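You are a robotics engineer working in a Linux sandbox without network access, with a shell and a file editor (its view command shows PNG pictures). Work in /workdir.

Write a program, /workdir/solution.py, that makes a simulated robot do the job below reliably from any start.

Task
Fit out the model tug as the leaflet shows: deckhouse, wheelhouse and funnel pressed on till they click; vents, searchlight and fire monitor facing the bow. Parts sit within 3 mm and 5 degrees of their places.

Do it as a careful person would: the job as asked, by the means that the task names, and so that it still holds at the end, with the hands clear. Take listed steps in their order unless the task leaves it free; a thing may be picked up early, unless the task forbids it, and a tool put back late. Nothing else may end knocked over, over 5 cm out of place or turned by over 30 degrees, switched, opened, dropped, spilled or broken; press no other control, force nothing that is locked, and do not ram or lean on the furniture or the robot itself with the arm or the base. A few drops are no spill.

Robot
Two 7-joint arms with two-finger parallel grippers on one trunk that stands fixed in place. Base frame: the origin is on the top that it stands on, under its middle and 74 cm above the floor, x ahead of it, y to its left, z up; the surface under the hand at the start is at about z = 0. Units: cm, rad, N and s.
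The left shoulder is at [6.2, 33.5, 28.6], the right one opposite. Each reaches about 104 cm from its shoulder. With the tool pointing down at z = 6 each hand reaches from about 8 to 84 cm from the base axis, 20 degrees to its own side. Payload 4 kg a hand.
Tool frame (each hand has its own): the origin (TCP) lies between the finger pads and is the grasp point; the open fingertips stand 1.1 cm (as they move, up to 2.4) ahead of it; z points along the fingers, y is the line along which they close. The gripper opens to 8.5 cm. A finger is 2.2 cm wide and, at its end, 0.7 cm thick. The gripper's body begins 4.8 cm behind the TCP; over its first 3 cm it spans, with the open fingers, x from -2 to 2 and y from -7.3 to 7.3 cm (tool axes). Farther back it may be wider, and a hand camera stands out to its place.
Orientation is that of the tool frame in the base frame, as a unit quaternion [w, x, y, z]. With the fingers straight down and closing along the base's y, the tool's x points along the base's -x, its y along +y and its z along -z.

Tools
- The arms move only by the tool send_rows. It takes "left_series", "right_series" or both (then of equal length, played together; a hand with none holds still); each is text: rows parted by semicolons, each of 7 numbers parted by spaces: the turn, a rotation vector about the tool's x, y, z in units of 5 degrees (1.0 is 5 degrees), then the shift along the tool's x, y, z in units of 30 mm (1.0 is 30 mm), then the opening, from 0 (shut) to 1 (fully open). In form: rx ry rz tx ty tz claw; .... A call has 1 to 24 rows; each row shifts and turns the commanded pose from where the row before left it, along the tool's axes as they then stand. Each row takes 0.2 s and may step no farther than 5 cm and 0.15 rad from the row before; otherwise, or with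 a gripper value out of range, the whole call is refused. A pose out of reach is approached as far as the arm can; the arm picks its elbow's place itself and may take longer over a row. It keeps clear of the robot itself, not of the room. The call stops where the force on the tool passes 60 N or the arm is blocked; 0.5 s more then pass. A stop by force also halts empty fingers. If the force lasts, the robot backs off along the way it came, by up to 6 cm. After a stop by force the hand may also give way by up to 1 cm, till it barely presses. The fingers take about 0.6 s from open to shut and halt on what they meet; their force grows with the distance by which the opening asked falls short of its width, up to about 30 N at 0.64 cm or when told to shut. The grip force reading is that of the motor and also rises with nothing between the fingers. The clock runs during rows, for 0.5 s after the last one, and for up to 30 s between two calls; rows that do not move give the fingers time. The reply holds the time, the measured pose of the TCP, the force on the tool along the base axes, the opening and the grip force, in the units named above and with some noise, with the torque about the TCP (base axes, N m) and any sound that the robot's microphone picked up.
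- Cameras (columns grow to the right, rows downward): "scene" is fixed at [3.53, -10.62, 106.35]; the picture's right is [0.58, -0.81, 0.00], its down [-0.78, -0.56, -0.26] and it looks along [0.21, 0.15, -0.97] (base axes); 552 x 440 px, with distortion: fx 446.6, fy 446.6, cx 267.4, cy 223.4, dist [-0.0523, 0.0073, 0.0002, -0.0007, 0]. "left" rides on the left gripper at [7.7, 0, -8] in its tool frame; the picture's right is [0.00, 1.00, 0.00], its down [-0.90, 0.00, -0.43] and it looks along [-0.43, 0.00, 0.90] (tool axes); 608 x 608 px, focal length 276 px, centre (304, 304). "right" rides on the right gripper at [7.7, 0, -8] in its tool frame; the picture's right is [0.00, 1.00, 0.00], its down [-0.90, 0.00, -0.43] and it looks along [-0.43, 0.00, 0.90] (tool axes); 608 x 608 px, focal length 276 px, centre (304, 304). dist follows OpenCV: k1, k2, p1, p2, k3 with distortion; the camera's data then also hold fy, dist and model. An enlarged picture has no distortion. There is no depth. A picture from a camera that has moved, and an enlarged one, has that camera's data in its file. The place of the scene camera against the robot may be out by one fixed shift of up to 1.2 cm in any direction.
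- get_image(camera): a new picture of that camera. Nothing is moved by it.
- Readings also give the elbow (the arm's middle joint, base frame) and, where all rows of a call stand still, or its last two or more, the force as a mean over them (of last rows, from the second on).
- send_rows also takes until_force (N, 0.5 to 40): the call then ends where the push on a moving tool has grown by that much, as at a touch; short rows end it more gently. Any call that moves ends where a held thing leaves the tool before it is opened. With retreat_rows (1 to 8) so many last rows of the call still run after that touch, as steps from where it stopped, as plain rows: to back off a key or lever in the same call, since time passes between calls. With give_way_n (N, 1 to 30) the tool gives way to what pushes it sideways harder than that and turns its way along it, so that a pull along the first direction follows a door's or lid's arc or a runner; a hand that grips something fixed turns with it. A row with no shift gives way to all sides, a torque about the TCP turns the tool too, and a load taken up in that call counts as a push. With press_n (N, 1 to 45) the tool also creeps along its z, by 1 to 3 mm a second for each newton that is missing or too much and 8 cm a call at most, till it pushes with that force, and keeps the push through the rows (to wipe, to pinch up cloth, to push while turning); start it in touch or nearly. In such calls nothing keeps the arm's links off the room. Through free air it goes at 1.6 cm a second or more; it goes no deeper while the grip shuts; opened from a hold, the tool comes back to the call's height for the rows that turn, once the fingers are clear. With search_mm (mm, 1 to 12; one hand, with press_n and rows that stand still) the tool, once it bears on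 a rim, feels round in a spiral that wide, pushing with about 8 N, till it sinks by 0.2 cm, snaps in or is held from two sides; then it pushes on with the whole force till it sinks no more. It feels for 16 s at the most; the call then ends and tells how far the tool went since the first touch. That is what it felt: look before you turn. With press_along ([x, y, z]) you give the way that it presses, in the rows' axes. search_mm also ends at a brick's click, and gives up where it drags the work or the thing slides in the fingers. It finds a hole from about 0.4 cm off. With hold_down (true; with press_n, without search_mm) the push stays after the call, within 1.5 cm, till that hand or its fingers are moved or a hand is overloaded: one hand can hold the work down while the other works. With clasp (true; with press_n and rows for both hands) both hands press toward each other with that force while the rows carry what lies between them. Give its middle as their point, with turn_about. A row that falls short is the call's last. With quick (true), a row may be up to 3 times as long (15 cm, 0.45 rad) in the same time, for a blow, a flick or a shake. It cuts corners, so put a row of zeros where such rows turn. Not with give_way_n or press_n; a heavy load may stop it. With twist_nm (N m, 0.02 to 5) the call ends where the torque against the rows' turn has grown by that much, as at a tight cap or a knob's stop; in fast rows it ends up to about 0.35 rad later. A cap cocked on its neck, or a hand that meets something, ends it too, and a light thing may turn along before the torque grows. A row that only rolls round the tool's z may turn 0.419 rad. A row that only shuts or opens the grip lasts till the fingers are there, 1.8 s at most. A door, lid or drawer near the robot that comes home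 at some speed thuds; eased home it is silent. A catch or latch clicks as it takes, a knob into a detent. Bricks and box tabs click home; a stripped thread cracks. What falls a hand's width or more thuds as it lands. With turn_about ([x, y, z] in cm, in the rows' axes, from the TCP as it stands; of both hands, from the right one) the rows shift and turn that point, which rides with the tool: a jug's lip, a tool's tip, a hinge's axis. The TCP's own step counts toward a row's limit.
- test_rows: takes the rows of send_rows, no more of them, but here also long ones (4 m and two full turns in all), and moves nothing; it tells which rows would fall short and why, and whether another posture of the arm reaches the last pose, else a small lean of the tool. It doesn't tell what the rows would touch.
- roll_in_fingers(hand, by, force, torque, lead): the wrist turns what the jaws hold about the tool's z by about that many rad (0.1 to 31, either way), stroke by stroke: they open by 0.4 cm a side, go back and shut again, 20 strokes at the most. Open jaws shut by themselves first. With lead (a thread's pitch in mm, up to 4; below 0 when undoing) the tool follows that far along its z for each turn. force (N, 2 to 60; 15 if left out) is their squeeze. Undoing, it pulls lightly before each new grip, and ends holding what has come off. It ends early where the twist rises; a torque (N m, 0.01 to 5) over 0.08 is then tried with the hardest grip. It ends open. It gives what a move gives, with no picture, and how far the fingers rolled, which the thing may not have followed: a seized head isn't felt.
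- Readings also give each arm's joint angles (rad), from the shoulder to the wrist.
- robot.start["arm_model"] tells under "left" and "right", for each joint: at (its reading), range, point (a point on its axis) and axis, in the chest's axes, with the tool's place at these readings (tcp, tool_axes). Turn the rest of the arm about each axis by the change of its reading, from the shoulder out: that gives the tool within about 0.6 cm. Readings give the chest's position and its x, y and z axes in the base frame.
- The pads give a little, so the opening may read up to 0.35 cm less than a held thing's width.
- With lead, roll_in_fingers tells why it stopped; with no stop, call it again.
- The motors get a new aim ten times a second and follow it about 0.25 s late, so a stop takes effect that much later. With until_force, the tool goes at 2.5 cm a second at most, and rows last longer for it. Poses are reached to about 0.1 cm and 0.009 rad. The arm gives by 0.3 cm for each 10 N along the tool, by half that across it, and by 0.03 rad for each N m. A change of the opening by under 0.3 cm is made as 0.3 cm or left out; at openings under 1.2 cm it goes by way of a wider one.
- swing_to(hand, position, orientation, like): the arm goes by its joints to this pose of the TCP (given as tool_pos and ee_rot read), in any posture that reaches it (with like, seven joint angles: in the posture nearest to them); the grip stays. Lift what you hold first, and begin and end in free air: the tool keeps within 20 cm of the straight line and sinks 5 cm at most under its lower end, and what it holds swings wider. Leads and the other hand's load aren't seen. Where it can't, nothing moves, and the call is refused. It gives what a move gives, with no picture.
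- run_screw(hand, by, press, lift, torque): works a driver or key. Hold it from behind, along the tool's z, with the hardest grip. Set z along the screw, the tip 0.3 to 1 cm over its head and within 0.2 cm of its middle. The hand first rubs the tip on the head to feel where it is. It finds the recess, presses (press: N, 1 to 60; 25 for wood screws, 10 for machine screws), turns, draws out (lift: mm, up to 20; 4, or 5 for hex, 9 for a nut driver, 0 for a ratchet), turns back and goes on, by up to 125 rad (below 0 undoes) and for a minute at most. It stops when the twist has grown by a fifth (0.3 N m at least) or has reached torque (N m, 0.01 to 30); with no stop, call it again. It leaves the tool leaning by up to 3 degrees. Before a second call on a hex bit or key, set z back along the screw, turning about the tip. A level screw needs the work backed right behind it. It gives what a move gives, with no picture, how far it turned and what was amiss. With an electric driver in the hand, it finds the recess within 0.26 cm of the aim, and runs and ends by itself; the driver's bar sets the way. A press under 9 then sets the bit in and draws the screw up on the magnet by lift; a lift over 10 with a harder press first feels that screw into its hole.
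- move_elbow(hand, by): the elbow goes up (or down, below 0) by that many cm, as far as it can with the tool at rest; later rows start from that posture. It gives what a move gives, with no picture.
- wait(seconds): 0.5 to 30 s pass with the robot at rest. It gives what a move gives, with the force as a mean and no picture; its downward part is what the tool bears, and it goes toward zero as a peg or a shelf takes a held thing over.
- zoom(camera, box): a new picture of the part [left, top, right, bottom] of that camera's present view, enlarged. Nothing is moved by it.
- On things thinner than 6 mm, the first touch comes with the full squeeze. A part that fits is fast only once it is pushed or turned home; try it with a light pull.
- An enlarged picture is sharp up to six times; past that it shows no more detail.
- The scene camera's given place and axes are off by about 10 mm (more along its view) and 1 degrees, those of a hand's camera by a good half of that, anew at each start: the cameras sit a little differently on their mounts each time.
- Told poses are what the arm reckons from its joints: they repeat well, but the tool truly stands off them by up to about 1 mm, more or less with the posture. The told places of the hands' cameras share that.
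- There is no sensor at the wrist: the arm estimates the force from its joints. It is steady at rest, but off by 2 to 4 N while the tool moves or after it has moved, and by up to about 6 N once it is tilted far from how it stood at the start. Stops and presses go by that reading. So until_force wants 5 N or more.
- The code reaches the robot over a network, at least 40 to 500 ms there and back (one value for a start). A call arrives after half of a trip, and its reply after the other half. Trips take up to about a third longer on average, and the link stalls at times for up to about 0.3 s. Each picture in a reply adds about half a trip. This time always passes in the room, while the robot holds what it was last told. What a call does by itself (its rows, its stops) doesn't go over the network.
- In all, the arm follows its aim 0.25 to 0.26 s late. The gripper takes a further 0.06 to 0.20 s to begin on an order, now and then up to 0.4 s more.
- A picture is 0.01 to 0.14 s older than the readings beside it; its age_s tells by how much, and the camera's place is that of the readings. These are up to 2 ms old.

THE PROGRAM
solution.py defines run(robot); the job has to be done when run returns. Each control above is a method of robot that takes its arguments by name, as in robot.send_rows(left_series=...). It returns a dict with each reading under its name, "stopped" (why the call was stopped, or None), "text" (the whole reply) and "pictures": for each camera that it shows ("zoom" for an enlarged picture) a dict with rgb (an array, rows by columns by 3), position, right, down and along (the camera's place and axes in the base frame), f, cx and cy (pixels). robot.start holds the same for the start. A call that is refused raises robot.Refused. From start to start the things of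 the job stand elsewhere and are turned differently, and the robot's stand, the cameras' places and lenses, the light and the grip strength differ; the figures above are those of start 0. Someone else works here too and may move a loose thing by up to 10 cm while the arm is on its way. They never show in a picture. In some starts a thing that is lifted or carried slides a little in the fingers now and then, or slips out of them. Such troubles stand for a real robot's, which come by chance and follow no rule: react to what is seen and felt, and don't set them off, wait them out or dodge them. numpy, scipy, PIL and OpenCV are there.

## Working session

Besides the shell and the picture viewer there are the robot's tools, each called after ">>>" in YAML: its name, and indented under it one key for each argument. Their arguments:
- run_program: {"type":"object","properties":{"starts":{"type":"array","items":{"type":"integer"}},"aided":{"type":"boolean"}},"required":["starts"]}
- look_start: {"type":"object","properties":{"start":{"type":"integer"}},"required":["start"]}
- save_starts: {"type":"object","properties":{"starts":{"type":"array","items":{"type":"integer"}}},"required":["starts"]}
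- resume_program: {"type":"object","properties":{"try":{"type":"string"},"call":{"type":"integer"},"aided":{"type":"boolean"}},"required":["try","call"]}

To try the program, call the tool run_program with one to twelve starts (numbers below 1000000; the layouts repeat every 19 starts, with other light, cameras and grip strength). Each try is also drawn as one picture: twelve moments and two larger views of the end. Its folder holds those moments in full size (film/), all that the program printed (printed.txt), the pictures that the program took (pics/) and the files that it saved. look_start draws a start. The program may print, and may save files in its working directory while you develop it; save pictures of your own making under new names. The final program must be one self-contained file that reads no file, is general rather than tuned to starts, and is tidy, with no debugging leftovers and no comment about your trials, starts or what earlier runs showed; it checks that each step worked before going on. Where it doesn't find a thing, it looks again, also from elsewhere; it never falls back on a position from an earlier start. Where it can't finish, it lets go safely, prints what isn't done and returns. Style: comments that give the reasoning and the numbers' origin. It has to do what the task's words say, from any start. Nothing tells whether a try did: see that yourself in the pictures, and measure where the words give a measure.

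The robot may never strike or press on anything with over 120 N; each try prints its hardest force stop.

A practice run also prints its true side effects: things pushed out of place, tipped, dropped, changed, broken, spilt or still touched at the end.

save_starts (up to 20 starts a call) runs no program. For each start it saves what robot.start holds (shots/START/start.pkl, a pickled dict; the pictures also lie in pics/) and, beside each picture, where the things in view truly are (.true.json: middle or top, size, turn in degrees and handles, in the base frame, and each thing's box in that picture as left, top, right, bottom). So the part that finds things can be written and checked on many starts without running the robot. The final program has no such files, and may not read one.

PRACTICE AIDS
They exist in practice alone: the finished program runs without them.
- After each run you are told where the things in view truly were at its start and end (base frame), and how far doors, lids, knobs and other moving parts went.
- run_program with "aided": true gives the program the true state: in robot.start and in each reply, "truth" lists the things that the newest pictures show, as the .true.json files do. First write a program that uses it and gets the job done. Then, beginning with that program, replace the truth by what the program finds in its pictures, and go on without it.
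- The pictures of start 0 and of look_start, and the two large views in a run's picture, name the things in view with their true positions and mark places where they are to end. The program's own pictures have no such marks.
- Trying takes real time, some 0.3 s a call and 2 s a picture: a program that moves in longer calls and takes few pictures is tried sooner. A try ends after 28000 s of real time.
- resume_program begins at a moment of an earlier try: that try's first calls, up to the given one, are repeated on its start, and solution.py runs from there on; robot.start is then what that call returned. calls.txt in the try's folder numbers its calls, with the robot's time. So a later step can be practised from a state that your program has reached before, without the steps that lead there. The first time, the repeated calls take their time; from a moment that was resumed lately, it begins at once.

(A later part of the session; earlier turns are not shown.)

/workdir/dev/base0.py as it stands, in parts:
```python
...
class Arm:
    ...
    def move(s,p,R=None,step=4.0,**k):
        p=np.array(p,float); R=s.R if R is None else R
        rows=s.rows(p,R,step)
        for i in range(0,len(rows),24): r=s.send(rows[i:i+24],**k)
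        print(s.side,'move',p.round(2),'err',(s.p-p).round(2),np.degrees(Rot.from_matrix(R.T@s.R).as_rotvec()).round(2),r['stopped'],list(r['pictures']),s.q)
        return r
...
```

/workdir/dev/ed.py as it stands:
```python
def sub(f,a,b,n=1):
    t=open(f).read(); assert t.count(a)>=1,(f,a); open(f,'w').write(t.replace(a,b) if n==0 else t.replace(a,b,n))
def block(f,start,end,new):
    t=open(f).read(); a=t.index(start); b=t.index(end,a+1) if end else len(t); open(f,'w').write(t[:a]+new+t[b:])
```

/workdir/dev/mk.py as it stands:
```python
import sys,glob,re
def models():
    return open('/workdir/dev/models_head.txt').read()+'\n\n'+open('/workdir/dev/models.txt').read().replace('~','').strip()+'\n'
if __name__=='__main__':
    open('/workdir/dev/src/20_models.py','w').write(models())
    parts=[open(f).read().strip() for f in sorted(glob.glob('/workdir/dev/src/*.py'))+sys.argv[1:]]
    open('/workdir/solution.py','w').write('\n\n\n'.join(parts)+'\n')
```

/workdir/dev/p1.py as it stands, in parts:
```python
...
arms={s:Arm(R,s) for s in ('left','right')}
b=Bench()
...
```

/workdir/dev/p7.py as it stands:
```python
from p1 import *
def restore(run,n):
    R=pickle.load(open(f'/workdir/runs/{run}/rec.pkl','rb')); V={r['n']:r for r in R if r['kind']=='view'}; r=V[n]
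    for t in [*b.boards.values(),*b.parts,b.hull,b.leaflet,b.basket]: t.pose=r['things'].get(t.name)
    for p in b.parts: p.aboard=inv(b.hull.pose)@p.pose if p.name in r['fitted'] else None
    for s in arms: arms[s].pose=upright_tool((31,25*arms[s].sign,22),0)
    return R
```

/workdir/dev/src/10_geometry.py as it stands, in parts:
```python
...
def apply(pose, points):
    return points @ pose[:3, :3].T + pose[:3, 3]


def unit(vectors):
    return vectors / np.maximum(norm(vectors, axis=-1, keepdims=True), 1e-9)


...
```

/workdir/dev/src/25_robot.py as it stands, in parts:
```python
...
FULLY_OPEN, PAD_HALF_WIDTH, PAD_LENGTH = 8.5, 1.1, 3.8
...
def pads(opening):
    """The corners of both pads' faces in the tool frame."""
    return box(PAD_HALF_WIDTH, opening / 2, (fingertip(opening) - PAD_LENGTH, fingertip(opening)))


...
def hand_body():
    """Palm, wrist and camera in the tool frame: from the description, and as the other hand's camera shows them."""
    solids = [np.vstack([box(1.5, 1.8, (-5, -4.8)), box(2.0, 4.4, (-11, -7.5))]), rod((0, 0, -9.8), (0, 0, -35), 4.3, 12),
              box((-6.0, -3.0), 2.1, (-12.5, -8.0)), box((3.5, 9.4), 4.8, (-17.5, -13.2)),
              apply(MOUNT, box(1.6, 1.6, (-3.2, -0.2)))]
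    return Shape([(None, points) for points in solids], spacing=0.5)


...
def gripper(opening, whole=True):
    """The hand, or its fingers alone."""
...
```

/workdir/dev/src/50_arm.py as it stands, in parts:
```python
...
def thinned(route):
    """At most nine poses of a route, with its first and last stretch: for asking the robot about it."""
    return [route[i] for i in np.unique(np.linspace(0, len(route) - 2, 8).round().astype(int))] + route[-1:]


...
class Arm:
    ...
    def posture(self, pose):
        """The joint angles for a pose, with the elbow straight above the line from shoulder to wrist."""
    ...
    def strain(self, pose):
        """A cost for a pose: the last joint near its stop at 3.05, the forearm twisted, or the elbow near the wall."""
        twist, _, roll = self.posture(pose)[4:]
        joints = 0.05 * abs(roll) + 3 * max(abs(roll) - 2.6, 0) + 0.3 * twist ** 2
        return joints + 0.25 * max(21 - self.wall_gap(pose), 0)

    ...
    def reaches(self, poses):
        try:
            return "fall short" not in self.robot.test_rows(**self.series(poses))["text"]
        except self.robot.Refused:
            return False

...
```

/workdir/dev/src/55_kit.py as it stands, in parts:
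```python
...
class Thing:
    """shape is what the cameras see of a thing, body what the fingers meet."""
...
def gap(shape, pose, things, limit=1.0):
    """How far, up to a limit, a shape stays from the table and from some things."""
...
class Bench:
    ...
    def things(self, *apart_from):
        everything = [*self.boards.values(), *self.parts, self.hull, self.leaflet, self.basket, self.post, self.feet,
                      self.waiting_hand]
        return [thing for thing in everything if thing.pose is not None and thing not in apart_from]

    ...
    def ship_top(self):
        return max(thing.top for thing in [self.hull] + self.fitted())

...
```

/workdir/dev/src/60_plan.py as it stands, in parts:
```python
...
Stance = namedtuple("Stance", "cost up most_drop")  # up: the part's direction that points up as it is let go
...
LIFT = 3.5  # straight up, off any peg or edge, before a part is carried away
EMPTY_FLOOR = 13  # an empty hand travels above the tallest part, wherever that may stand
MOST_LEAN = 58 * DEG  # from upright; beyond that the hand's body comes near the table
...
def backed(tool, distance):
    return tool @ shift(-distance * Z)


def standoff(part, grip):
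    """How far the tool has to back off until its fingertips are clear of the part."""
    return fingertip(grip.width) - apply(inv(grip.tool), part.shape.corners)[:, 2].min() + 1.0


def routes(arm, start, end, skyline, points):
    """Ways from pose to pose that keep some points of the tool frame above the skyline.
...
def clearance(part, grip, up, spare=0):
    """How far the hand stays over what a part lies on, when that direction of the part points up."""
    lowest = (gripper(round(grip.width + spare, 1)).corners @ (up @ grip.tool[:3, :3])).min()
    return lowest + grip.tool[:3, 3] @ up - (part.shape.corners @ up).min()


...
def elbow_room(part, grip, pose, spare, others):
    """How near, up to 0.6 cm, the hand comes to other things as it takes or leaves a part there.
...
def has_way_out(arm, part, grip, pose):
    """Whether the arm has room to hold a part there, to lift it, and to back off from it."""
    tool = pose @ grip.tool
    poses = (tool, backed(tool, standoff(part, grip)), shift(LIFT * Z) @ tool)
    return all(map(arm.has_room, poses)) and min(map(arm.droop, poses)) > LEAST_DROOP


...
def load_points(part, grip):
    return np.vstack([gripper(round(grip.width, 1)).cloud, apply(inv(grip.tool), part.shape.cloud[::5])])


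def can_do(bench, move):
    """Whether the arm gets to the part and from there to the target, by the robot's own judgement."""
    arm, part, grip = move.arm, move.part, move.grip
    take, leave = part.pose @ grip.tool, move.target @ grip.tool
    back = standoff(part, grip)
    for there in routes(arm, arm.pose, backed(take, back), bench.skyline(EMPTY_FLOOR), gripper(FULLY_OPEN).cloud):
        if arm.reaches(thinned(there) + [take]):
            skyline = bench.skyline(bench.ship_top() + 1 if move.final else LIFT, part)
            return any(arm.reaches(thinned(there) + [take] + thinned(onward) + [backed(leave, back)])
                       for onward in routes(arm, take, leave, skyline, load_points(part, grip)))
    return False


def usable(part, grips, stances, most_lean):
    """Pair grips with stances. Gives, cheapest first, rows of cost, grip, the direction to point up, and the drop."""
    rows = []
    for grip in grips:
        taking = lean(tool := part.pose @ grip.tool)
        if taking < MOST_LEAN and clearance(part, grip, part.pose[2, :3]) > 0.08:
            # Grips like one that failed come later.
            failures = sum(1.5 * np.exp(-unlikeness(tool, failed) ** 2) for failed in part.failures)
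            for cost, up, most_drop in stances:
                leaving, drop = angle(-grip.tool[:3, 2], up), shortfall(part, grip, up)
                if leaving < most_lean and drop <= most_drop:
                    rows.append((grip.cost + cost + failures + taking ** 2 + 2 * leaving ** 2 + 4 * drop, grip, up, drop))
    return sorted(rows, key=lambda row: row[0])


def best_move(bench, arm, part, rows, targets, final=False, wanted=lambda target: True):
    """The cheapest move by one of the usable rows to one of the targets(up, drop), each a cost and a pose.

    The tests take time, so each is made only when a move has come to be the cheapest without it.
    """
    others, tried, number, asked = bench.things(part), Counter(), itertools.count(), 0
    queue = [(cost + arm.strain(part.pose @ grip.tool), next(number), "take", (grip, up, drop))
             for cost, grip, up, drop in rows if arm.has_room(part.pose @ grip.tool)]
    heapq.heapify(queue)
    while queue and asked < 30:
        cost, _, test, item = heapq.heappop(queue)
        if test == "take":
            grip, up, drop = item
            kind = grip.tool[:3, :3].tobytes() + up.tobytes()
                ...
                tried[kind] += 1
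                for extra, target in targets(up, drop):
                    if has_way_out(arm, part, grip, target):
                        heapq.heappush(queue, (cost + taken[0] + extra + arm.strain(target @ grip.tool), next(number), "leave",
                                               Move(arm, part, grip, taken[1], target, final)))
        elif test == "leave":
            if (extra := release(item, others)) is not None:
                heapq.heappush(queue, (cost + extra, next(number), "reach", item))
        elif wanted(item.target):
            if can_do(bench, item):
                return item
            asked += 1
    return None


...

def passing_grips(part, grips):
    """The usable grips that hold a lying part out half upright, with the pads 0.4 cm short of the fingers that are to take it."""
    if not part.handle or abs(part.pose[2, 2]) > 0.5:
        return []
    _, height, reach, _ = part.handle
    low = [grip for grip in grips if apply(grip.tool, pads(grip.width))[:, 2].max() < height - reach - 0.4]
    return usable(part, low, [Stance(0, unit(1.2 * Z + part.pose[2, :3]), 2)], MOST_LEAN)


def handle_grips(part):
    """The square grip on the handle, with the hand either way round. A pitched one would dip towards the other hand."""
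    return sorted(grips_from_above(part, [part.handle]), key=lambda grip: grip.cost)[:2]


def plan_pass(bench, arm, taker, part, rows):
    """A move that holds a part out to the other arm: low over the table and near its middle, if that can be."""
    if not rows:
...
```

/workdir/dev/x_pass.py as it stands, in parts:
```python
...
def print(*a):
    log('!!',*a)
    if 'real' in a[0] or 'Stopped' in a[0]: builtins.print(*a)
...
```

```bash
cd /workdir/dev && cat x_debug.py && cat p1.py && cat src/25_robot.py && cat src/55_kit.py
```

```text
# ---- development hooks
import pickle,time,sys,traceback,re,builtins
np.set_printoptions(suppress=True,linewidth=220,precision=2)
LOG=open('log.txt','w'); REC=[]; T0=time.time(); SC=[]; NV=[0]; TRUTH={}; NOW=[0]; CUR=[None]; ELB=[0]; WR=[0]
def log(*a): builtins.print(*a,file=LOG,flush=True)
def print(*a): log('!!',*a); builtins.print(*a)
def six(T): return f"{T[:3,3]} {(turn_between(np.eye(4),T)/DEG).round(1)}"
def wrap(owner,name):
    def deco(f):
        old=getattr(owner,name) if owner else globals()[name]
        new=lambda *a,**k:f(old,*a,**k)
        setattr(owner,name,new) if owner else globals().__setitem__(name,new)
    return deco
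def caller(n=3):
    while sys._getframe(n).f_code.co_name.startswith('<'): n+=1
    return sys._getframe(n).f_code.co_name
TN={'hull':'tug hull','deckhouse':'white deckhouse','wheelhouse':'brown wheel','port vent':'vent','starboard vent':'vent'}
def true_of(name,c):
    L=[t for k,v in TRUTH.items() if TN.get(name,name) in k for t in v]
    return min(L,key=lambda t:norm(c-t['centre'])) if L else None
def vs(name,shape,p):
    c=apply(p,shape.centre); t=true_of(name,c); s=f"c={c} t{angle(p[:3,2],Z)/DEG:.0f} y{np.arctan2(p[1,0],p[0,0])/DEG:.0f}"
    return s+(f" TRUE d={(t['centre']-c).round(1)} t{t['tilt']} y{t['yaw']:.0f}" if t else '')
def ev(r): return f"{r[0]:.0f}:{r[1]*100:.0f}/{r[2]*100:.0f}/{r[3]*100:.0f}"
@wrap(Scout,'__init__')
def _(old,s,r): SC.append(s); old(s,r)
@wrap(View,'__init__')
def _(old,v,picture,w):
    old(v,picture,w); v.n=NV[0]; NV[0]+=1; rgb=picture['rgb']; s=255/max(255,np.percentile(rgb[::3,::3],99.95))
    cv2.imwrite(f'v{v.n:03d}.jpg',cv2.convertScaleAbs(rgb,alpha=float(s))[...,::-1],[cv2.IMWRITE_JPEG_QUALITY,95,cv2.IMWRITE_JPEG_SAMPLING_FACTOR,cv2.IMWRITE_JPEG_SAMPLING_FACTOR_444])
@wrap(Arm,'look')
def _(old,a,*x,**k):
    v=old(a,*x,**k); b=SC[0].bench
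    v.rec=dict(kind='view',truth=dict(TRUTH),n=v.n,f=v.f,centre=v.centre,told=v.told,camera=v.camera,w=a.width,side=a.side,by=caller(),pose=a.pose,things={t.name:t.pose for t in b.things()},fitted=[p.name for p in b.fitted()],call=CALLS[0])
    REC.append(v.rec); return v
def note(by,name,views,pose,r):
    for v in views: v.rec['camera']=v.camera
    REC.append(dict(kind='fit',by=by,name=name,views=[v.n for v in views],pose=pose,ev=tuple(r)))
@wrap(Arm,'go')
def _(old,a,poses,*x,**k):
    r=old(a,poses,*x,**k); R=a.reply; c=caller()
    extra=' '.join(l for l in R['text'].split('\n') if not l.startswith(('left_','right_','time_s','chest','truth','head pan')) and 'joints allow' not in l)
    extra=re.sub(r'stops so far: \d+, the hardest at \d+ N','',extra).strip(); extra=re.sub(r'stopped in row (\d+) \(\w+ hand\): the force on the tool (has )?gr\w+ by',r'stop\1',extra)
    if k.keys()-{'rest'} and (c!='take' or R['stopped']) or extra or c=='grip':
        log(f"   go {c} #{CALLS[0]} t={R['time_s']:.0f} {' '.join(f'{q}={v}' for q,v in k.items() if q not in ('press_along','rest'))} p={a.pose[:3,3]} F={np.round(R[a.side+'_ft_force'])} w={a.width}",extra[:260])
    return r
@wrap(Arm,'trim')
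def _(old,a,p,tol):
    n=CALLS[0]; old(a,p,tol)
    if CALLS[0]-n>2 or a.distance(p)>tol: log(f'   trim {CALLS[0]-n} calls, left {(a.pose-p)[:3,3]} {norm(turn_between(a.pose,p)):.4f}')
@wrap(Arm,'swing')
def _(old,a,p): log('  SWING',a.side,a.reply[a.side+'_joint angles'],a.posture(p)); return old(a,p)
def name_of(shape): return ([t.name for t in [SC[0].bench.hull]+SC[0].bench.parts if t.shape is shape]+[None])[0]
PEND=[]
@wrap(None,'support')
def _(old,shape,views,pose):
    r=old(shape,views,pose); n=name_of(shape); c=caller()
    if c=='best_fit': c='attempt'
    if c in('check_neighbours','see_ship','attempt'):
        n=n or 'board'
        if r.shown>.2 or c=='attempt': PEND.append(f"{n[:4]*(c!='attempt')}{r[1]*100:.0f}"+(f"/{r[2]*100:.0f}" if c=='check_neighbours' else ''))
    elif n and c not in('likeliest','find_upright'):
        log(f'  {c} {n} v{[v.n for v in views]} {ev(r)}',vs(n,shape,pose)); note(c,n,views,pose,r)
        if c=='inspect':
            p=[p for p in SC[0].bench.parts if p.name==n][0]; log('  SEATED',n,apply(pose,shape.centre)-p.centre,(turn_between(p.pose,pose)/DEG).round(1))
    return r
def pend(): s=' '.join(PEND[:9]); PEND.clear(); return s
@wrap(None,'likeliest')
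def _(old,shape,views,poses):
    if PEND: log('  others',pend())
    p,r=old(shape,views,poses); n=name_of(shape)
    if p is None: log('  nothing for',n); return p,r
    log(f'  found {n} v{[v.n for v in views]} {ev(r)} low {apply(p,shape.corners)[:,2].min():.2f}',vs(n,shape,p)); note('find_part',n,views,p,r)
    return p,r
def planned(old,b,arm,*x):
    t=time.time(); m=old(b,arm,*x); p=[q for q in x if isinstance(q,Part)][0]
    log(f"PLAN {old.__name__[5:]} {p.name} {arm.side} {time.time()-t:.0f}s at {time.time()-T0:.0f}s #{CALLS[0]}",m and f"final={m.final}{' PASS'*bool(m.taker)} w={m.grip.width:.2f} y={m.grip.tool[:3,1]} tip={apply(m.grip.tool,fingertip(m.grip.width)*Z)} lean {lean(p.pose@m.grip.tool)/DEG:.0f}->{lean(m.target@m.grip.tool)/DEG:.0f} spare {m.spare} take={(p.pose@m.grip.tool)[:3,3]} leave={(m.target@m.grip.tool)[:3,3]}")
    return m
wrap(None,'plan')(planned); wrap(None,'plan_aside')(planned); wrap(None,'plan_take_over')(planned)
@wrap(Transfer,'check_grip')
def _(old,j,view):
    g=j.grip; c=j.part.shape.centre
    try: old(j,view)
    finally:
        log(f'  grip v{view.n}',pend(),apply(inv(j.grip.tool),c)-apply(inv(g.tool),c),(turn_between(inv(g.tool),inv(j.grip.tool))/DEG).round(1),f'w={j.arm.width}',vs(j.part.name,j.part.shape,j.part.pose).split('] ',1)[1]); note('check_grip',j.part.name,[view],j.part.pose,(0,0,0,0))
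@wrap(Transfer,'thread')
def _(old,j,target):
    r=old(j,target); log('  thread',r,(j.arm.pose-target@j.grip.tool)[:3,3]); return r
@wrap(Transfer,'carry_out')
def _(old,j):
    CUR[0]=j
    try: old(j)
    finally: CUR[0]=None
@wrap(Scout,'see_ship')
def _(old,j,views,spot):
    b=j.bench.hull.pose; r=old(j,views,spot); a=j.bench.hull.pose
    log('  ship',r,pend(),(apply(a@inv(b),spot)-spot)[:2],(turn_between(b,a)/DEG).round(2)[2]); note('see_ship','hull',views,a,(0,0,0,0)); return r
CALLS=[0]
class Proxy:
    def __init__(s,r): s._r=r
    def __getattr__(s,n):
        v=getattr(s._r,n)
        if n in('start','Refused'): return v
        def f(**k):
            CALLS[0]+=1; r=v(**k); new={}
            if 'right_elbow' in r: ELB[0]=min(ELB[0],r['right_elbow'][1])
            if n=='send_rows' and 'right_series' in k and r['right_elbow'][1]<-47: log('   WIDE',CALLS[0],r['right_elbow'],r['right_tool_pos'],r['right_joint angles'])
            for h in('left','right'):
                q=r.get(h+'_joint angles')
                if n in('send_rows','swing_to') and (h+'_series' in k or k.get('hand')==h) and q is not None and (abs(q[4])>1.6 or q[5]<0.05): WR[0]+=1; log('   WRIST',h,CALLS[0],r[h+'_tool_pos'],q)
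            if n=='move_elbow': log('   elbow',k['hand'],r[k['hand']+'_elbow'],r['stopped'] or '')
            for t in [t for t in r.get('truth') or [] if 'tilt' in t and 'yaw' in t]: new.setdefault(t['name'],[]).append(t)
            for name,L in new.items():
                j=CUR[0]; mine=j and j.arm.opening==0 and TN.get(j.part.name,j.part.name) in name
                for t in L:
                    O=TRUTH.get(name,[])
                    if len(O)>=len(L) and not mine:
                        o=min(O,key=lambda o:norm(np.subtract(o['centre'],t['centre'])))
                        if norm(np.subtract(o['centre'],t['centre']))>.25 or abs(o['tilt']-t['tilt'])>2 or abs(wrapped((o['yaw']-t['yaw'])*DEG))>2.5*DEG:
                            log(f"  ** MOVED #{CALLS[0]} {name} {o['centre']} y{o['yaw']:.0f} t{o['tilt']} -> {t['centre']} y{t['yaw']:.0f} t{t['tilt']}")
                if 'vent' in name and len(L)==1 and len(TRUTH.get(name,[]))==2: L=L+[max(TRUTH[name],key=lambda o:norm(np.subtract(o['centre'],L[0]['centre'])))]
                TRUTH[name]=L
            return r
        return f
def verdict(robot):
    for cam in('scene','left','right'): robot.get_image(camera=cam)
    h=true_of('hull',np.zeros(3)); H=shift((*h['centre'][:2],0))@turn(Z*h['yaw']*DEG); out=[]
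    for p in SC[0].bench.parts:
        c=apply(H@p.seats[0],p.shape.centre); t=true_of(p.name,c); n=len(p.seats)
        d=(t['centre']-c)@H[:3,:3]; y=wrapped(n*(t['yaw']-h['yaw'])*DEG)/DEG/n*(n<3)
        log('FINAL',p.name,d,round(y),t['tilt'])
        if norm(d)>.3 or abs(y)>2.5 or t['tilt']>2: out.append(f"{p.name} {d.round(1)} y{y:.0f} t{t['tilt']}")
    print('off:',out)
@wrap(None,'run')
def _(old,robot):
    P=Proxy(robot)
    try:
        old(P)
        if TRUTH: verdict(P)
    except Exception: log(traceback.format_exc()); print(traceback.format_exc()[-500:])
    pickle.dump(REC,open('rec.pkl','wb')); print(f"{time.time()-T0:.0f}s real, cpu {time.process_time():.0f}, {__import__('resource').getrusage(0).ru_maxrss//1024} MB, elbow {ELB[0]:.0f}, wrist {WR[0]}")
from sv import *
C=pickle.load(open('cal19.pkl','rb')); F=pickle.load(open('furn.pkl','rb'))
class R: start=pickle.load(open(glob.glob('/workdir/shots/*/start.pkl')[0],'rb'))
Arm.reaches=lambda s,p:True
arms={s:Arm(R,s) for s in ('left','right')}
b=Bench()
_plan=plan
def plan(b,arm,p): return _plan(b,arm,[a for a in arms.values() if a is not arm][0],p)
def setup(k):
    b.hull.pose=C[k,'left'][1]; b.leaflet.pose=F[k,'left','leaf']; b.basket.pose=F[k,'left','basket']
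    for s in arms: b.boards[s].pose=F[k,s,'board']; arms[s].pose=upright_tool((31,25*arms[s].sign,22),0)
    f=pickle.load(open(f'/workdir/data/found{k}.pkl','rb'))
    for p in b.parts:
        i=[i for i,x in enumerate(f) if x[0] in p.name][0]; T=f.pop(i)[2]; p.aboard=None; p.dead_ends=[]
        c=apply(T,p.shape.centre); Rm=T[:3,:3]
        if angle(T[:3,2],Z)<6*DEG: Rm=(tip_onto(T[:3,2],Z)@T)[:3,:3]
        p.pose=resting(p.shape,Rm[None],c,[0 if apply(T,p.shape.corners)[:,2].min()<.45 else .9])[0]
if __name__=='__main__':
  for k in map(int,sys.argv[1:]):
    setup(k); line=f'{k}: '; t0=time.time()
    for p in b.parts:
        line+=f'{p.name[:5]}'
        for it in range(4):
            arm=arms['left' if p.centre[1]>0 else 'right']; t1=time.time()
            m=plan(b,arm,p); tl=angle(p.pose[:3,2],Z)/DEG
            if tl>5: line+=f'<{tl:.0f}>'
            if m is None: line+=' NONE!!'; break
            ax='xyz'[np.abs(m.grip.tool[:3,1]).argmax()]+'~'*int(np.abs(m.grip.tool[:3,1]).max()<.99)
            line+=f'({ax}{lean(p.pose@m.grip.tool)/DEG:.0f},{lean(m.target@m.grip.tool)/DEG:.0f}'+{1.5:'',.9:'t',.5:'T'}[m.spare]+(f" d{d:.1f}" if (d:=apply(m.target,p.shape.corners)[:,2].min()%.88)>.05 and d<.87 and not m.final else '')+(f' {time.time()-t1:.0f}s' if time.time()-t1>8 else '')+')'
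            p.pose=m.target if m.final else resting(p.shape,(tip_onto(m.target[:3,2],Z)@m.target if m.target[2,2]>.7 else m.target)[None,:3,:3],apply(m.target,p.shape.centre),[.9*(b.heights(p)[b.cells(m.target[None,:3,3])][0]>.5)])[0]
            if m.final: break
        p.aboard=p.seats[0]; b.move_ship(b.hull.pose); line+=' '
    print(line.replace('0,0)',')'),f'{time.time()-t0:.0f}s',flush=True)
# ---------------------------------------------------------------- the robot's own shape

# The hand camera in the tool frame, as the robot's description gives it.
MOUNT = frame(Y, unit(np.array([-0.902, 0, -0.431])), unit(np.array([-0.431, 0, 0.902])), (7.7, 0, -8))
DOWN = frame(-X, Y, -Z)
FULLY_OPEN, PAD_HALF_WIDTH, PAD_LENGTH = 8.5, 1.1, 3.8
BACK_WALL, RIGHT_WALL = 67, -59  # x and y that the hands keep within: the room's walls lie just beyond
SHELF = (43.5, 66)  # x of the front and z of the underside of the shelf on the back wall


def fingertip(opening):
    """How far the fingertips stand ahead of the TCP: they swing on 5.7 cm links, from 2.4 to 1.1 cm."""
    return np.sqrt(5.7 ** 2 - (opening / 2 - 0.63) ** 2) - 3.3


def pads(opening):
    """The corners of both pads' faces in the tool frame."""
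    return box(PAD_HALF_WIDTH, opening / 2, (fingertip(opening) - PAD_LENGTH, fingertip(opening)))


@lru_cache(None)
def hand_body():
    """Palm, wrist and camera in the tool frame: from the description, and as the other hand's camera shows them."""
    solids = [np.vstack([box(1.5, 1.8, (-5, -4.8)), box(2.0, 4.4, (-11, -7.5))]), rod((0, 0, -9.8), (0, 0, -35), 4.3, 12),
              box((-6.0, -3.0), 2.1, (-12.5, -8.0)), box((3.5, 9.4), 4.8, (-17.5, -13.2)),
              apply(MOUNT, box(1.6, 1.6, (-3.2, -0.2)))]
    return Shape([(None, points) for points in solids], spacing=0.5)


@lru_cache(None)
def gripper(opening, whole=True):
    """The hand, or its fingers alone."""
    y, z = opening / 2, fingertip(opening)
    swing = opening / FULLY_OPEN
    knuckle = box(1.45, (y, y + 3.2), (z - 5.9, z - 4.3))
    elbow = box(1.6, (4.0, 6.2 + 1.1 * swing), (-7.3 - 2.1 * swing, -6.0 - 2.1 * swing))
    finger = [box(PAD_HALF_WIDTH, (y, y + 0.7), (z - PAD_LENGTH, z)), box(0.8, (y + 0.6, y + 1.32), (z - 4.4, z - 0.6)),
              np.vstack([knuckle, box(1.4, (y, y + 1.4), (z - 4.3, z - 3.7))]), np.vstack([knuckle, elbow]),
              np.vstack([box(2.0, (y, y + 1.4), (z - 6, z - 5.5)), box(2.0, (0.6, 2.0), (-8.5, -7.5))])]
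    body = hand_body().solids if whole else []
    return Shape(both_sides([(None, points) for points in finger]) + [(None, points) for points in body], spacing=0.5)


def post():
    """The scene camera's post between the arms, in the base frame."""
    solids = [rod((-2, 0, 0), (-2, 0, 7), 5.3, 12), box((-12, 6.4), 2.9, (6.5, 11.2)), rod((-2, 0, 10), (-8, 0, 60), 2.3, 12)]
    return Shape([(None, points) for points in solids], spacing=0.5)


def feet():
    """The columns on which the arms stand, in the base frame."""
    return Shape(both_sides([(None, rod((6, 33, 0), (6, 33, 34), 5.5, 12))]), spacing=0.5)
# ---------------------------------------------------------------- what is where

# These come on board B, and are looked for on its side first.
ON_THE_RIGHT = ("windlass", "wheelhouse", "roof", "fire monitor", "searchlight", "mast")
UPPER_DECK, TOP_DECK = DECK + 2.4, DECK + 5.8  # the tops of the deckhouse and of the roof


class Thing:
    """shape is what the cameras see of a thing, body what the fingers meet."""

    def __init__(self, name, shape, pose=None, body=None):
        self.name, self.shape, self.body, self.pose = name, shape, body or shape, pose

    @property
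    def centre(self):
        return apply(self.pose, self.shape.centre)

    @property
    def top(self):
        return apply(self.pose, self.shape.corners)[:, 2].max()

    def surroundings(self, margin):
        """Points that enclose it, with a margin."""
        return (apply(self.pose, self.shape.corners)[:, None] + margin * directions(12)).reshape(-1, 3)


class Part(Thing):
    """A part of the kit.

    seat is its place in the hull's frame, and ways tells how many turns about the vertical look
    alike there. Each hold names the axis along which the fingers close, the height at which they
    pinch, how far their tips should reach past that, and a cost. A part with a handle, which is
    a hold on its head, can be passed from hand to hand.
    """

    def __init__(self, name, solids, seat, ways, holds, clicks=False, rolls=False, body=None, handle=None):
        super().__init__(name, Shape(solids), body=body and Shape(body))
        self.seats = [shift(seat) @ turn(Z * 2 * np.pi * way / ways) for way in range(ways)]
        self.holds, self.clicks, self.rolls, self.handle = holds, clicks, rolls, handle
        self.most_lean = (18 if clicks else 34) * DEG  # of the hand that fits it: a hard push is best made straight
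        self.side = "right" if name in ON_THE_RIGHT else "left"
        self.aboard = None  # its pose in the hull's frame, once it is fitted
        self.flaw = None  # what is wrong with it there, if that cannot be mended
        self.lost_at = None  # where it was last, while its pose is not known
        self.failures = []  # the poses in which the tool took it, in moves that went wrong
        self.dead_ends = []  # its own poses from which it had to be moved aside

    def lose(self, spot):
        self.lost_at, self.pose, self.aboard = spot, None, None


def kit():
    """The parts in the leaflet's order. The seats are those of the pegs that its arrows point at."""
    around = [apply(turn(Z * step * np.pi / 6), X) for step in range(6)]
    return [Part("deckhouse", deckhouse(), (0.4, 0, DECK), 1, [(Y, 1.9, 1.1, 0)], clicks=True),
            Part("windlass", windlass(), (10.1, 0, DECK), 2, [(X, 0.7, 0.5, 0), (Y, 0.7, 0.5, 0.3)]),
            Part("winch", winch(), (-7.9, 0, DECK), 2, [(Y, 0.7, 0.5, 0), (X, 0.7, 0.5, 0.3)], body=winch_body()),
            Part("lifeboat", lifeboat(), (-11.3, 0, DECK), 2, [(X, 1.6, 0.7, 0), (Y, 1.6, 0.7, 4)]),
            Part("flagstaff", flagstaff(), (-13.9, 0, DECK), 1, [(Y, 1.15, 0.7, 0)], rolls=True),
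            Part("port vent", vent(), (-4.5, 1.4, UPPER_DECK), 1, [(X, 2.4, 1.0, 0)], rolls=True),
            Part("starboard vent", vent(), (-4.5, -1.4, UPPER_DECK), 1, [(X, 2.4, 1.0, 0)], rolls=True),
            Part("funnel", funnel(), (-1.6, 0, UPPER_DECK), 12, [(axis, 3.4, 1.4, 0) for axis in around], clicks=True, rolls=True),
            Part("wheelhouse", wheelhouse(), (4.3, 0, UPPER_DECK), 1, [(Y, 1.8, 1.1, 0), (X, 1.8, 0.8, 0.2)], clicks=True),
            Part("roof", roof(), (4.3, 0, UPPER_DECK + 2.4), 1, [(Y, 0.65, 0.45, 0), (X, 0.65, 0.45, 0.2)]),
            Part("fire monitor", monitor(), (4.6, 1.2, TOP_DECK), 1, [(Y, 0.75, 0.5, 0)], rolls=True,
                 handle=(Y, 1.7, 0.45, 0)),
            Part("searchlight", searchlight(), (4.6, -1.2, TOP_DECK), 1, [(X, 1.8, 0.8, 0)], rolls=True),
            Part("mast", mast(), (1.3, 0, UPPER_DECK), 2, [(X, 5.9, 0.9, 0), (Y, 1.4, 0.7, 1)], rolls=True)]


def gap(shape, pose, things, limit=1.0):
    """How far, up to a limit, a shape stays from the table and from some things."""
    least = min(limit, apply(pose, shape.corners)[:, 2].min())
    for thing in things:
        if least > 0 and norm(thing.centre - apply(pose, shape.centre)) < shape.radius + thing.shape.radius + limit:
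            relative = inv(thing.pose) @ pose
            least = min(thing.body.distance(apply(relative, shape.cloud), least).min(),
                        shape.distance(apply(inv(relative), thing.body.cloud), least).min())
    return least


class Bench:
    """All that stands on the table, as far as it has been found."""
    CORNER, SIZE = np.array([-20, -80]), (110, 170)  # of the maps of the table, in cells of 1 cm

    def __init__(self):
        self.hull = Thing("hull", Shape(*hull(), spacing=0.15))
        self.boards = {"left": Thing("left board", Shape(board([(0, 0.2), (6.2, 0.2), (6.6, -6.3)]), spacing=0.25)),
                       "right": Thing("right board", Shape(board([(-6.2, 0), (0, 0), (6.2, 0)]), spacing=0.25))}
        self.label = Shape(label(), spacing=0.5)
        self.leaflet = Thing("leaflet", Shape(*leaflet(), spacing=0.5), body=Shape(leaflet_body(), spacing=0.5))
        self.basket = Thing("basket", Shape(*basket(), spacing=0.5))
        self.post, self.feet = Thing("post", post(), np.eye(4)), Thing("feet", feet(), np.eye(4))
        self.waiting_hand = Thing("hand", None)  # while a part is passed on, each hand is in the other's way
        self.parts = kit()

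    def things(self, *apart_from):
        everything = [*self.boards.values(), *self.parts, self.hull, self.leaflet, self.basket, self.post, self.feet,
                      self.waiting_hand]
        return [thing for thing in everything if thing.pose is not None and thing not in apart_from]

    def fitted(self):
        return [part for part in self.parts if part.aboard is not None]

    def loose(self):
        return [part for part in self.parts if part.aboard is None and part.pose is not None]

    def ship_top(self):
        return max(thing.top for thing in [self.hull] + self.fitted())

    def beneath(self, spot):
        """What a part at about this height may lie on besides the table, each with the level of its top."""
        if spot[2] < DECK:
            return [(board, BOARD) for board in self.boards.values() if board.pose is not None]
        tops = {"hull": DECK, "deckhouse": UPPER_DECK, "wheelhouse": UPPER_DECK + 2.4, "roof": TOP_DECK}
        return [(thing, tops[thing.name]) for thing in [self.hull] + self.fitted() if thing.name in tops]

    def move_ship(self, pose):
        self.hull.pose = pose
        for part in self.fitted():
            part.pose = pose @ part.aboard

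    def stage(self, views, *apart_from):
        """Tell views what is known to stand in them. Of the boards, only the labels can be taken for a part."""
        boards = self.boards.values()
        for view in views:
            view.stage([(self.label if thing in boards else thing.shape, thing.pose) for thing in self.things(*apart_from)])

    @classmethod
    def cells(cls, points):
        return tuple(np.clip(np.round(points[:, :2] - cls.CORNER).astype(int), 0, np.array(cls.SIZE) - 1).T)

    def heights(self, *apart_from):
        heights = np.zeros(self.SIZE, np.float32)
        for thing in self.things(*apart_from):
            points = apply(thing.pose, thing.shape.cloud)
            np.maximum.at(heights, self.cells(points), points[:, 2])
        return heights

    def skyline(self, floor, *apart_from):
        """The heights that a travelling hand stays above: a floor, 2 cm from everything, and the walls.

        The arms' feet cannot be climbed over; the robot itself keeps clear of those.
        """
        heights = np.maximum(cv2.dilate(self.heights(self.feet, *apart_from), np.ones((5, 5), np.uint8)) + 2, floor)
        heights[BACK_WALL - self.CORNER[0]:] = heights[:, :RIGHT_WALL - self.CORNER[1]] = 99
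        return heights

    def free_spots(self, arm, part):
        """A few level places within easy reach, as far from other things as may be."""
        heights = self.heights(part)
        room = cv2.distanceTransform((heights < BOARD + 0.8).astype(np.uint8), cv2.DIST_L2, 5).ravel()
        footprint = np.ones((2 * int(min(part.shape.radius, 3) + 1) + 1,) * 2, np.uint8)
        level = (cv2.dilate(heights, footprint) - cv2.erode(heights, footprint) < 0.15).ravel()
        places = np.column_stack([grid(*map(range, self.SIZE)) + self.CORNER, heights.ravel()])
        merit = np.minimum(room, 9) - 0.25 * norm(places - (34, 24 * arm.sign, 0), axis=1)
        merit[~level | (room < part.shape.radius + 1) | (norm((places - arm.shoulder)[:, :2], axis=1) < 25)] = -99
        spots = []
        while len(spots) < 10 and merit.max() > -3:
            spots.append(places[merit.argmax()])
            merit[norm(places - spots[-1], axis=1) < 6] = -99
        return spots
```

```bash
cd /workdir/dev && export OMP_NUM_THREADS=1 && cat > p8.py <<'E'
from p7 import *
np.set_printoptions(suppress=True,precision=2,linewidth=200)
out=[]
for run,vs in (('028_start266',(27,32)),('028_start274',(30,)),('028_start275',(23,28))):
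    for n in vs:
        R=restore(run,n); V=[r for r in R if r['kind']=='view' and r['n']==n][0]
        P=[r for r in R if r['kind']=='fit' and r['views']==[n]][-1]['pose']; p=b.parts[10]; p.pose=P
        G=V['pose']; b.waiting_hand=Thing('hand',gripper(1.1),G)
        print(run,n,'giver',G[:3,3],'x',G[:3,0],'z',G[:3,2],'x in part',P[:3,:3].T@G[:3,0])
        T=[]
        for g in handle_grips(p):
            t=P@g.tool; T.append(t)
            print('   taker x',t[:3,0],'z',t[:3,2],'room',[round(float(elbow_room(p,g,P,s,b.things(p))),2) for s in (1.5,.9,.5)],'body',round(gap(hand_body(),t,[b.waiting_hand],9),1),'out',has_way_out(arms['left'],p,g,P),'strain %.2f'%arms['left'].strain(t),arms['left'].posture(t))
        out.append((G,T))
pickle.dump(out,open('/tmp/pass.pkl','wb'))
E
python3 p8.py
```

```text
028_start266 27 giver [42.1  -9.81 17.61] x [-0.12  0.7   0.7 ] z [-0.13  0.69 -0.71] x in part [ 0.01 -0.07  1.  ]
   taker x [0.99 0.05 0.11] z [ 0.11 -0.65 -0.75] room [0.6, 0.6, 0.6] body 3 out True strain 0.55 [ 0.52  0.42  0.    2.05 -1.31  0.55  0.6 ]
   taker x [-0.99 -0.05 -0.11] z [ 0.11 -0.65 -0.75] room [0.6, 0.6, 0.6] body 3 out True strain 0.64 [ 0.52  0.42  0.    2.05 -1.31  0.55 -2.54]
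028_start266 32 giver [42.11 -9.79 17.57] x [ 0.11 -0.7  -0.7 ] z [-0.11  0.69 -0.71] x in part [-0.01  0.07 -1.  ]
   taker x [0.99 0.04 0.1 ] z [ 0.1  -0.65 -0.75] room [0.6, 0.6, 0.6] body 5 out True strain 0.51 [ 0.51  0.42  0.    2.04 -1.27  0.57  0.56]
   taker x [-0.99 -0.04 -0.1 ] z [ 0.1  -0.65 -0.75] room [0.6, 0.6, 0.6] body 5 out True strain 0.62 [ 0.51  0.42  0.    2.04 -1.27  0.57 -2.58]
028_start274 30 giver [ 40.42 -27.76  18.47] x [-0.48  0.54  0.69] z [-0.46  0.51 -0.72] x in part [ 0.02 -0.09  1.  ]
   taker x [0.83 0.53 0.14] z [ 0.44 -0.49 -0.76] room [0.6, 0.6, 0.6] body 3 out True strain 0.39 [ 1.17  0.56  0.    1.73  0.94  0.27 -2.53]
   taker x [-0.83 -0.53 -0.14] z [ 0.44 -0.49 -0.76] room [0.6, 0.6, 0.6] body 3 out True strain 0.29 [1.17 0.56 0.   1.73 0.94 0.27 0.61]
028_start275 23 giver [ 50.32 -26.99  11.63] x [-0.21  0.7   0.69] z [-0.2   0.66 -0.73] x in part [0.09 0.28 0.96]
   taker x [-0.84 -0.52  0.15] z [ 0.14 -0.47 -0.87] room [-0.17, -0.17, -0.17] body 1 out True strain 0.16 [ 0.82  0.81  0.    1.33 -0.42  0.57  2.04]
   taker x [ 0.84  0.52 -0.15] z [ 0.14 -0.47 -0.87] room [-0.17, -0.17, -0.17] body 1 out True strain 0.11 [ 0.82  0.81  0.    1.33 -0.42  0.57 -1.1 ]
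028_start275 28 giver [ 50.28 -26.91  11.57] x [ 0.21 -0.7  -0.68] z [-0.19  0.65 -0.73] x in part [-0.03 -0.11 -0.99]
   taker x [-0.88 -0.45  0.15] z [ 0.19 -0.62 -0.76] room [0.6, 0.6, 0.6] body 4 out True strain 1.17 [ 0.77  0.78  0.    1.56 -1.11  0.36  2.82]
   taker x [ 0.88  0.45 -0.15] z [ 0.19 -0.62 -0.76] room [0.6, 0.6, 0.6] body 4 out True strain 0.39 [ 0.77  0.78  0.    1.56 -1.11  0.36 -0.32]
```

```bash
cd /workdir/dev && export OMP_NUM_THREADS=1 && cat > /tmp/e.py <<'E'
from ed import *
f='src/60_plan.py'
block(f,'def can_do(bench, move):','def usable(',
'''def way_there(bench, move):
    """The poses by which the arm gets to the part, by the robot's own judgement; None if it does not."""
    arm, take = move.arm, move.part.pose @ move.grip.tool
    ready = backed(take, standoff(move.part, move.grip))
    ways = routes(arm, arm.pose, ready, bench.skyline(EMPTY_FLOOR), gripper(FULLY_OPEN).cloud)
    return next(filter(arm.reaches, (thinned(route) + [take] for route in ways)), None)


def can_go_on(bench, move, there):
    """Whether the arm, having come to the part by some poses, gets to the target from there."""
    arm, part, grip = move.arm, move.part, move.grip
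    leave, skyline = move.target @ grip.tool, bench.skyline(bench.ship_top() + 1 if move.final else LIFT, part)
    return any(arm.reaches(there + thinned(onward) + [backed(leave, standoff(part, grip))])
               for onward in routes(arm, there[-1], leave, skyline, load_points(part, grip)))


''')
sub(f,'''        elif wanted(item.target):
            if can_do(bench, item):
                return item
            asked += 1
''','''        elif ways.get(id(item.grip), True) and wanted(item.target):
            there = ways[id(item.grip)] = ways.get(id(item.grip)) or way_there(bench, item)
            if there and can_go_on(bench, item, there):
                return item
            asked += 1
''')
sub(f,'others, tried, number, asked = bench.things(part), Counter(), itertools.count(), 0','others, tried, ways, number, asked = bench.things(part), Counter(), {}, itertools.count(), 0')
block(f,'def passing_grips(part, grips):','def handle_grips(',
'''def passing_grips(part, grips):
    """The usable grips that hold a lying part out half upright.

    They pinch its foot as deep down as can be, end 0.4 cm short of the fingers that are to take
    it, and have the camera on the side away from those.
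    """
    up = part.pose[2, :3]
    if not part.handle or abs(up[2]) > 0.5:
        return []
    _, height, reach, _ = part.handle
    grips = [grip for grip in grips if clearance(part, grip, up) < 0.2 and grip.tool[2, 0] < 0
             and apply(grip.tool, pads(grip.width))[:, 2].max() < height - reach - 0.4]
    return usable(part, grips, [Stance(0, unit(1.2 * Z + up), 2)], MOST_LEAN)


''')
E
cat ed.py; PYTHONPATH=$PYTHONPATH:. python3 /tmp/e.py && grep -n "can_do" src/*.py x_*.py p*.py; sed -n '/^def way_there/,/^def usable/p' src/60_plan.py | tail -5; cat p6.py
```

```text
def sub(f,a,b,n=1):
    t=open(f).read(); assert t.count(a)>=1,(f,a); open(f,'w').write(t.replace(a,b) if n==0 else t.replace(a,b,n))
def block(f,start,end,new):
    t=open(f).read(); a=t.index(start); b=t.index(end,a+1) if end else len(t); open(f,'w').write(t[:a]+new+t[b:])
p5.py:12:for n in('pickup','tightness','can_do','routes','usable'): w(n)
    return any(arm.reaches(there + thinned(onward) + [backed(leave, standoff(part, grip))])
               for onward in routes(arm, there[-1], leave, skyline, load_points(part, grip)))


def usable(part, grips, stances, most_lean):
from p1 import *
def stable(p,rng):
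    c=p.shape.skin.mean(0); d=unit(rng.normal(size=3)*(1,1,.1))
    for _ in range(300):
        t=unit(d+.04*rng.normal(size=(30,3))); t=np.vstack([t,d]); d=t[((p.shape.corners-c)@t.T).max(0).argmin()]
    return -d
rng=np.random.default_rng(int(sys.argv[1]))
for i in map(int,sys.argv[2:]):
    k=rng.integers(19); setup(k); p=b.parts[i]
    for q in b.parts[:i]: q.aboard=q.seats[0]
    b.move_ship(b.hull.pose)
    for _ in range(200):
        c=p.centre*(1,1,0)+(loc:=np.append(rng.uniform(-8,8,2),0))
        up=stable(p,rng); Rm=(turn(Z*rng.uniform(0,7))@tip_onto(up,Z))[:3,:3]
        p.pose=resting(p.shape,Rm[None],c,[.9*(.5<b.heights(p)[b.cells(c[None])][0]<1)])[0]
        if gap(p.shape,shift(.15*Z)@p.pose,b.things(p))>0.02: break
    line=f'{k} {p.name} {up.round(1)}'; t=time.time()
    for it in range(5):
        for arm in sorted(arms.values(),key=lambda a:norm(a.shoulder-p.centre)):
            if m:=plan(b,arm,p): break
        if m is None: line+=' NONE'; break
        lv=.88*(b.heights(p)[b.cells(m.target[None,:3,3])][0]>.5)
        line+=f' ({lean(p.pose@m.grip.tool)/DEG:.0f},{lean(m.target@m.grip.tool)/DEG:.0f})'
        if m.taker:
            line+=f' PASS w {m.grip.width:.2f} y {m.grip.tool[:3,1].round(1)} tip {apply(m.grip.tool,fingertip(m.grip.width)*Z).round(2)} at {m.target[:3,3].round()} {m.target[:3,2].round(1)}'
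            p.pose=m.target; b.waiting_hand=Thing('hand',gripper(round(m.grip.width,1)),m.target@m.grip.tool); m.taker.pose=Scout.station(m.taker,*PARK,32)
            try: m=plan_take_over(b,m.taker,p); line+=f' ({lean(p.pose@m.grip.tool)/DEG:.0f},{lean(m.target@m.grip.tool)/DEG:.0f}) spare {m.spare} tip {apply(m.grip.tool,fingertip(m.grip.width)*Z).round(2)} w {m.grip.width:.2f}'
            except Setback as e: line+=str(e)
            b.waiting_hand.pose=None; break
        if m.target[2,2]>.5:
            line+=f' short {angle(m.target[:3,2],Z)/DEG:.0f} drop {apply(m.target,p.shape.corners)[:,2].min()-lv:.2f} w {m.grip.width:.2f} y {m.grip.tool[:3,1].round(1)} tip {apply(m.grip.tool,fingertip(m.grip.width)*Z).round(2)} cost {m.grip.cost:.1f} clear {clearance(p,m.grip,p.pose[2,:3]):.2f}'; break
        p.pose=resting(p.shape,m.target[None,:3,:3],apply(m.target,p.shape.centre),[lv])[0]
    print(line,f'{time.time()-t:.0f}s',flush=True)
```

```bash
cd /workdir/dev && export OMP_NUM_THREADS=1 && python3 mk.py && (timeout 500 python3 p6.py 1 10 10 10 10 10 10 10 10 > /tmp/a.txt & timeout 500 python3 p6.py 2 10 10 10 10 10 10 10 10 > /tmp/b.txt; wait); cut -c1-220 /tmp/a.txt /tmp/b.txt
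```

```text
8 fire monitor [-0.2 -1.  -0. ] (8,8) (0,50) PASS w 1.10 y [-1.   0.2 -0. ] tip [ 0.1   0.42 -0.29] at [ 43. -18.  11.] [0.2 0.6 0.8] (40,0) spare 1.5 tip [0.   0.   1.25] w 0.72 2s
9 fire monitor [-0.2 -1.  -0. ] (0,0) (0,0) (0,0) (0,0) (0,0) 10s
15 fire monitor [-0.2  1.   0. ] (8,8) (0,50) PASS w 1.10 y [ 1.   0.2 -0. ] tip [ 0.1  -0.42 -0.29] at [ 29. -21.  17.] [-0.4  0.5  0.8] (40,0) spare 1.5 tip [0.   0.   1.25] w 0.72 2s
13 fire monitor [-0.2  1.  -0. ] (0,50) PASS w 1.10 y [ 1.   0.2 -0. ] tip [ 0.1  -0.42 -0.29] at [ 39. -15.  17.] [-0.2  0.6  0.8] (40,0) spare 1.5 tip [0.   0.   1.25] w 0.72 1s
6 fire monitor [-0.2  1.  -0. ] (0,50) PASS w 1.10 y [ 1.   0.2 -0. ] tip [ 0.1  -0.42 -0.29] at [ 39. -23.  17.] [-0.4  0.5  0.8] (40,0) spare 1.5 tip [0.   0.   1.25] w 0.72 1s
3 fire monitor [-0.2  1.  -0. ] (0,0) (0,50) PASS w 1.10 y [ 1.   0.2 -0. ] tip [ 0.1  -0.42 -0.29] at [ 50. -22.  10.] [-0.2  0.6  0.8] (40,0) spare 1.5 tip [0.   0.   1.25] w 0.72 2s
10 fire monitor [-0.2  1.  -0. ] (0,50) PASS w 1.10 y [ 1.   0.2 -0. ] tip [ 0.1  -0.42 -0.29] at [ 40. -16.  17.] [-0.2  0.6  0.8] (40,0) spare 1.5 tip [0.   0.   1.25] w 0.72 1s
14 fire monitor [-0.2 -1.  -0. ] (0,50) PASS w 1.10 y [-1.   0.2 -0. ] tip [ 0.08  0.34 -0.29] at [ 39. -12.  16.] [0.2 0.6 0.8] (40,0) spare 1.5 tip [0.   0.   1.25] w 0.72 1s
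15 fire monitor [-0.2 -1.  -0. ] (8,8) (0,50) PASS w 1.10 y [-1.   0.2 -0. ] tip [ 0.1   0.42 -0.29] at [ 42. -24.  17.] [-0.2  0.6  0.8] (40,0) spare 1.5 tip [0.   0.   1.25] w 0.72 2s
4 fire monitor [-0.2  1.   0. ] (0,50) PASS w 1.10 y [ 1.   0.2 -0. ] tip [ 0.08 -0.34 -0.29] at [ 35. -27.  17.] [-0.4  0.5  0.8] (40,0) spare 1.5 tip [0.   0.   1.25] w 0.72 1s
13 fire monitor [-0.2  1.  -0. ] (0,50) PASS w 1.10 y [ 1.   0.2 -0. ] tip [ 0.1  -0.42 -0.29] at [ 39. -15.  17.] [-0.2  0.6  0.8] (40,0) spare 1.5 tip [0.   0.   1.25] w 0.72 1s
13 fire monitor [-0.2  1.  -0. ] (0,50) PASS w 1.10 y [ 1.   0.2 -0. ] tip [ 0.1  -0.42 -0.29] at [ 39. -15.  17.] [-0.2  0.6  0.8] (40,0) spare 1.5 tip [0.   0.   1.25] w 0.72 1s
6 fire monitor [-0.2 -1.  -0. ] (0,50) PASS w 1.10 y [-1.   0.2 -0. ] tip [ 0.1   0.42 -0.29] at [ 39. -12.  16.] [0.2 0.6 0.8] (40,0) spare 1.5 tip [0.   0.   1.25] w 0.72 1s
13 fire monitor [-0.2  1.  -0. ] (8,8) (0,50) PASS w 1.10 y [ 1.   0.2 -0. ] tip [ 0.1  -0.42 -0.29] at [ 39. -15.  17.] [-0.2  0.6  0.8] (40,0) spare 1.5 tip [0.   0.   1.25] w 0.72 2s
15 fire monitor [-0.2  1.  -0. ] (0,0) (0,50) PASS w 1.10 y [ 1.   0.2 -0. ] tip [ 0.1  -0.42 -0.29] at [ 29. -21.  17.] [-0.4  0.5  0.8] (40,0) spare 1.5 tip [0.   0.   1.25] w 0.72 2s
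3 fire monitor [-0.2  1.  -0. ] (8,8) (0,50) PASS w 1.10 y [ 1.   0.2 -0. ] tip [ 0.08 -0.34 -0.29] at [ 50. -22.  10.] [-0.2  0.6  0.8] (40,0) spare 1.5 tip [0.   0.   1.25] w 0.72 2s
```

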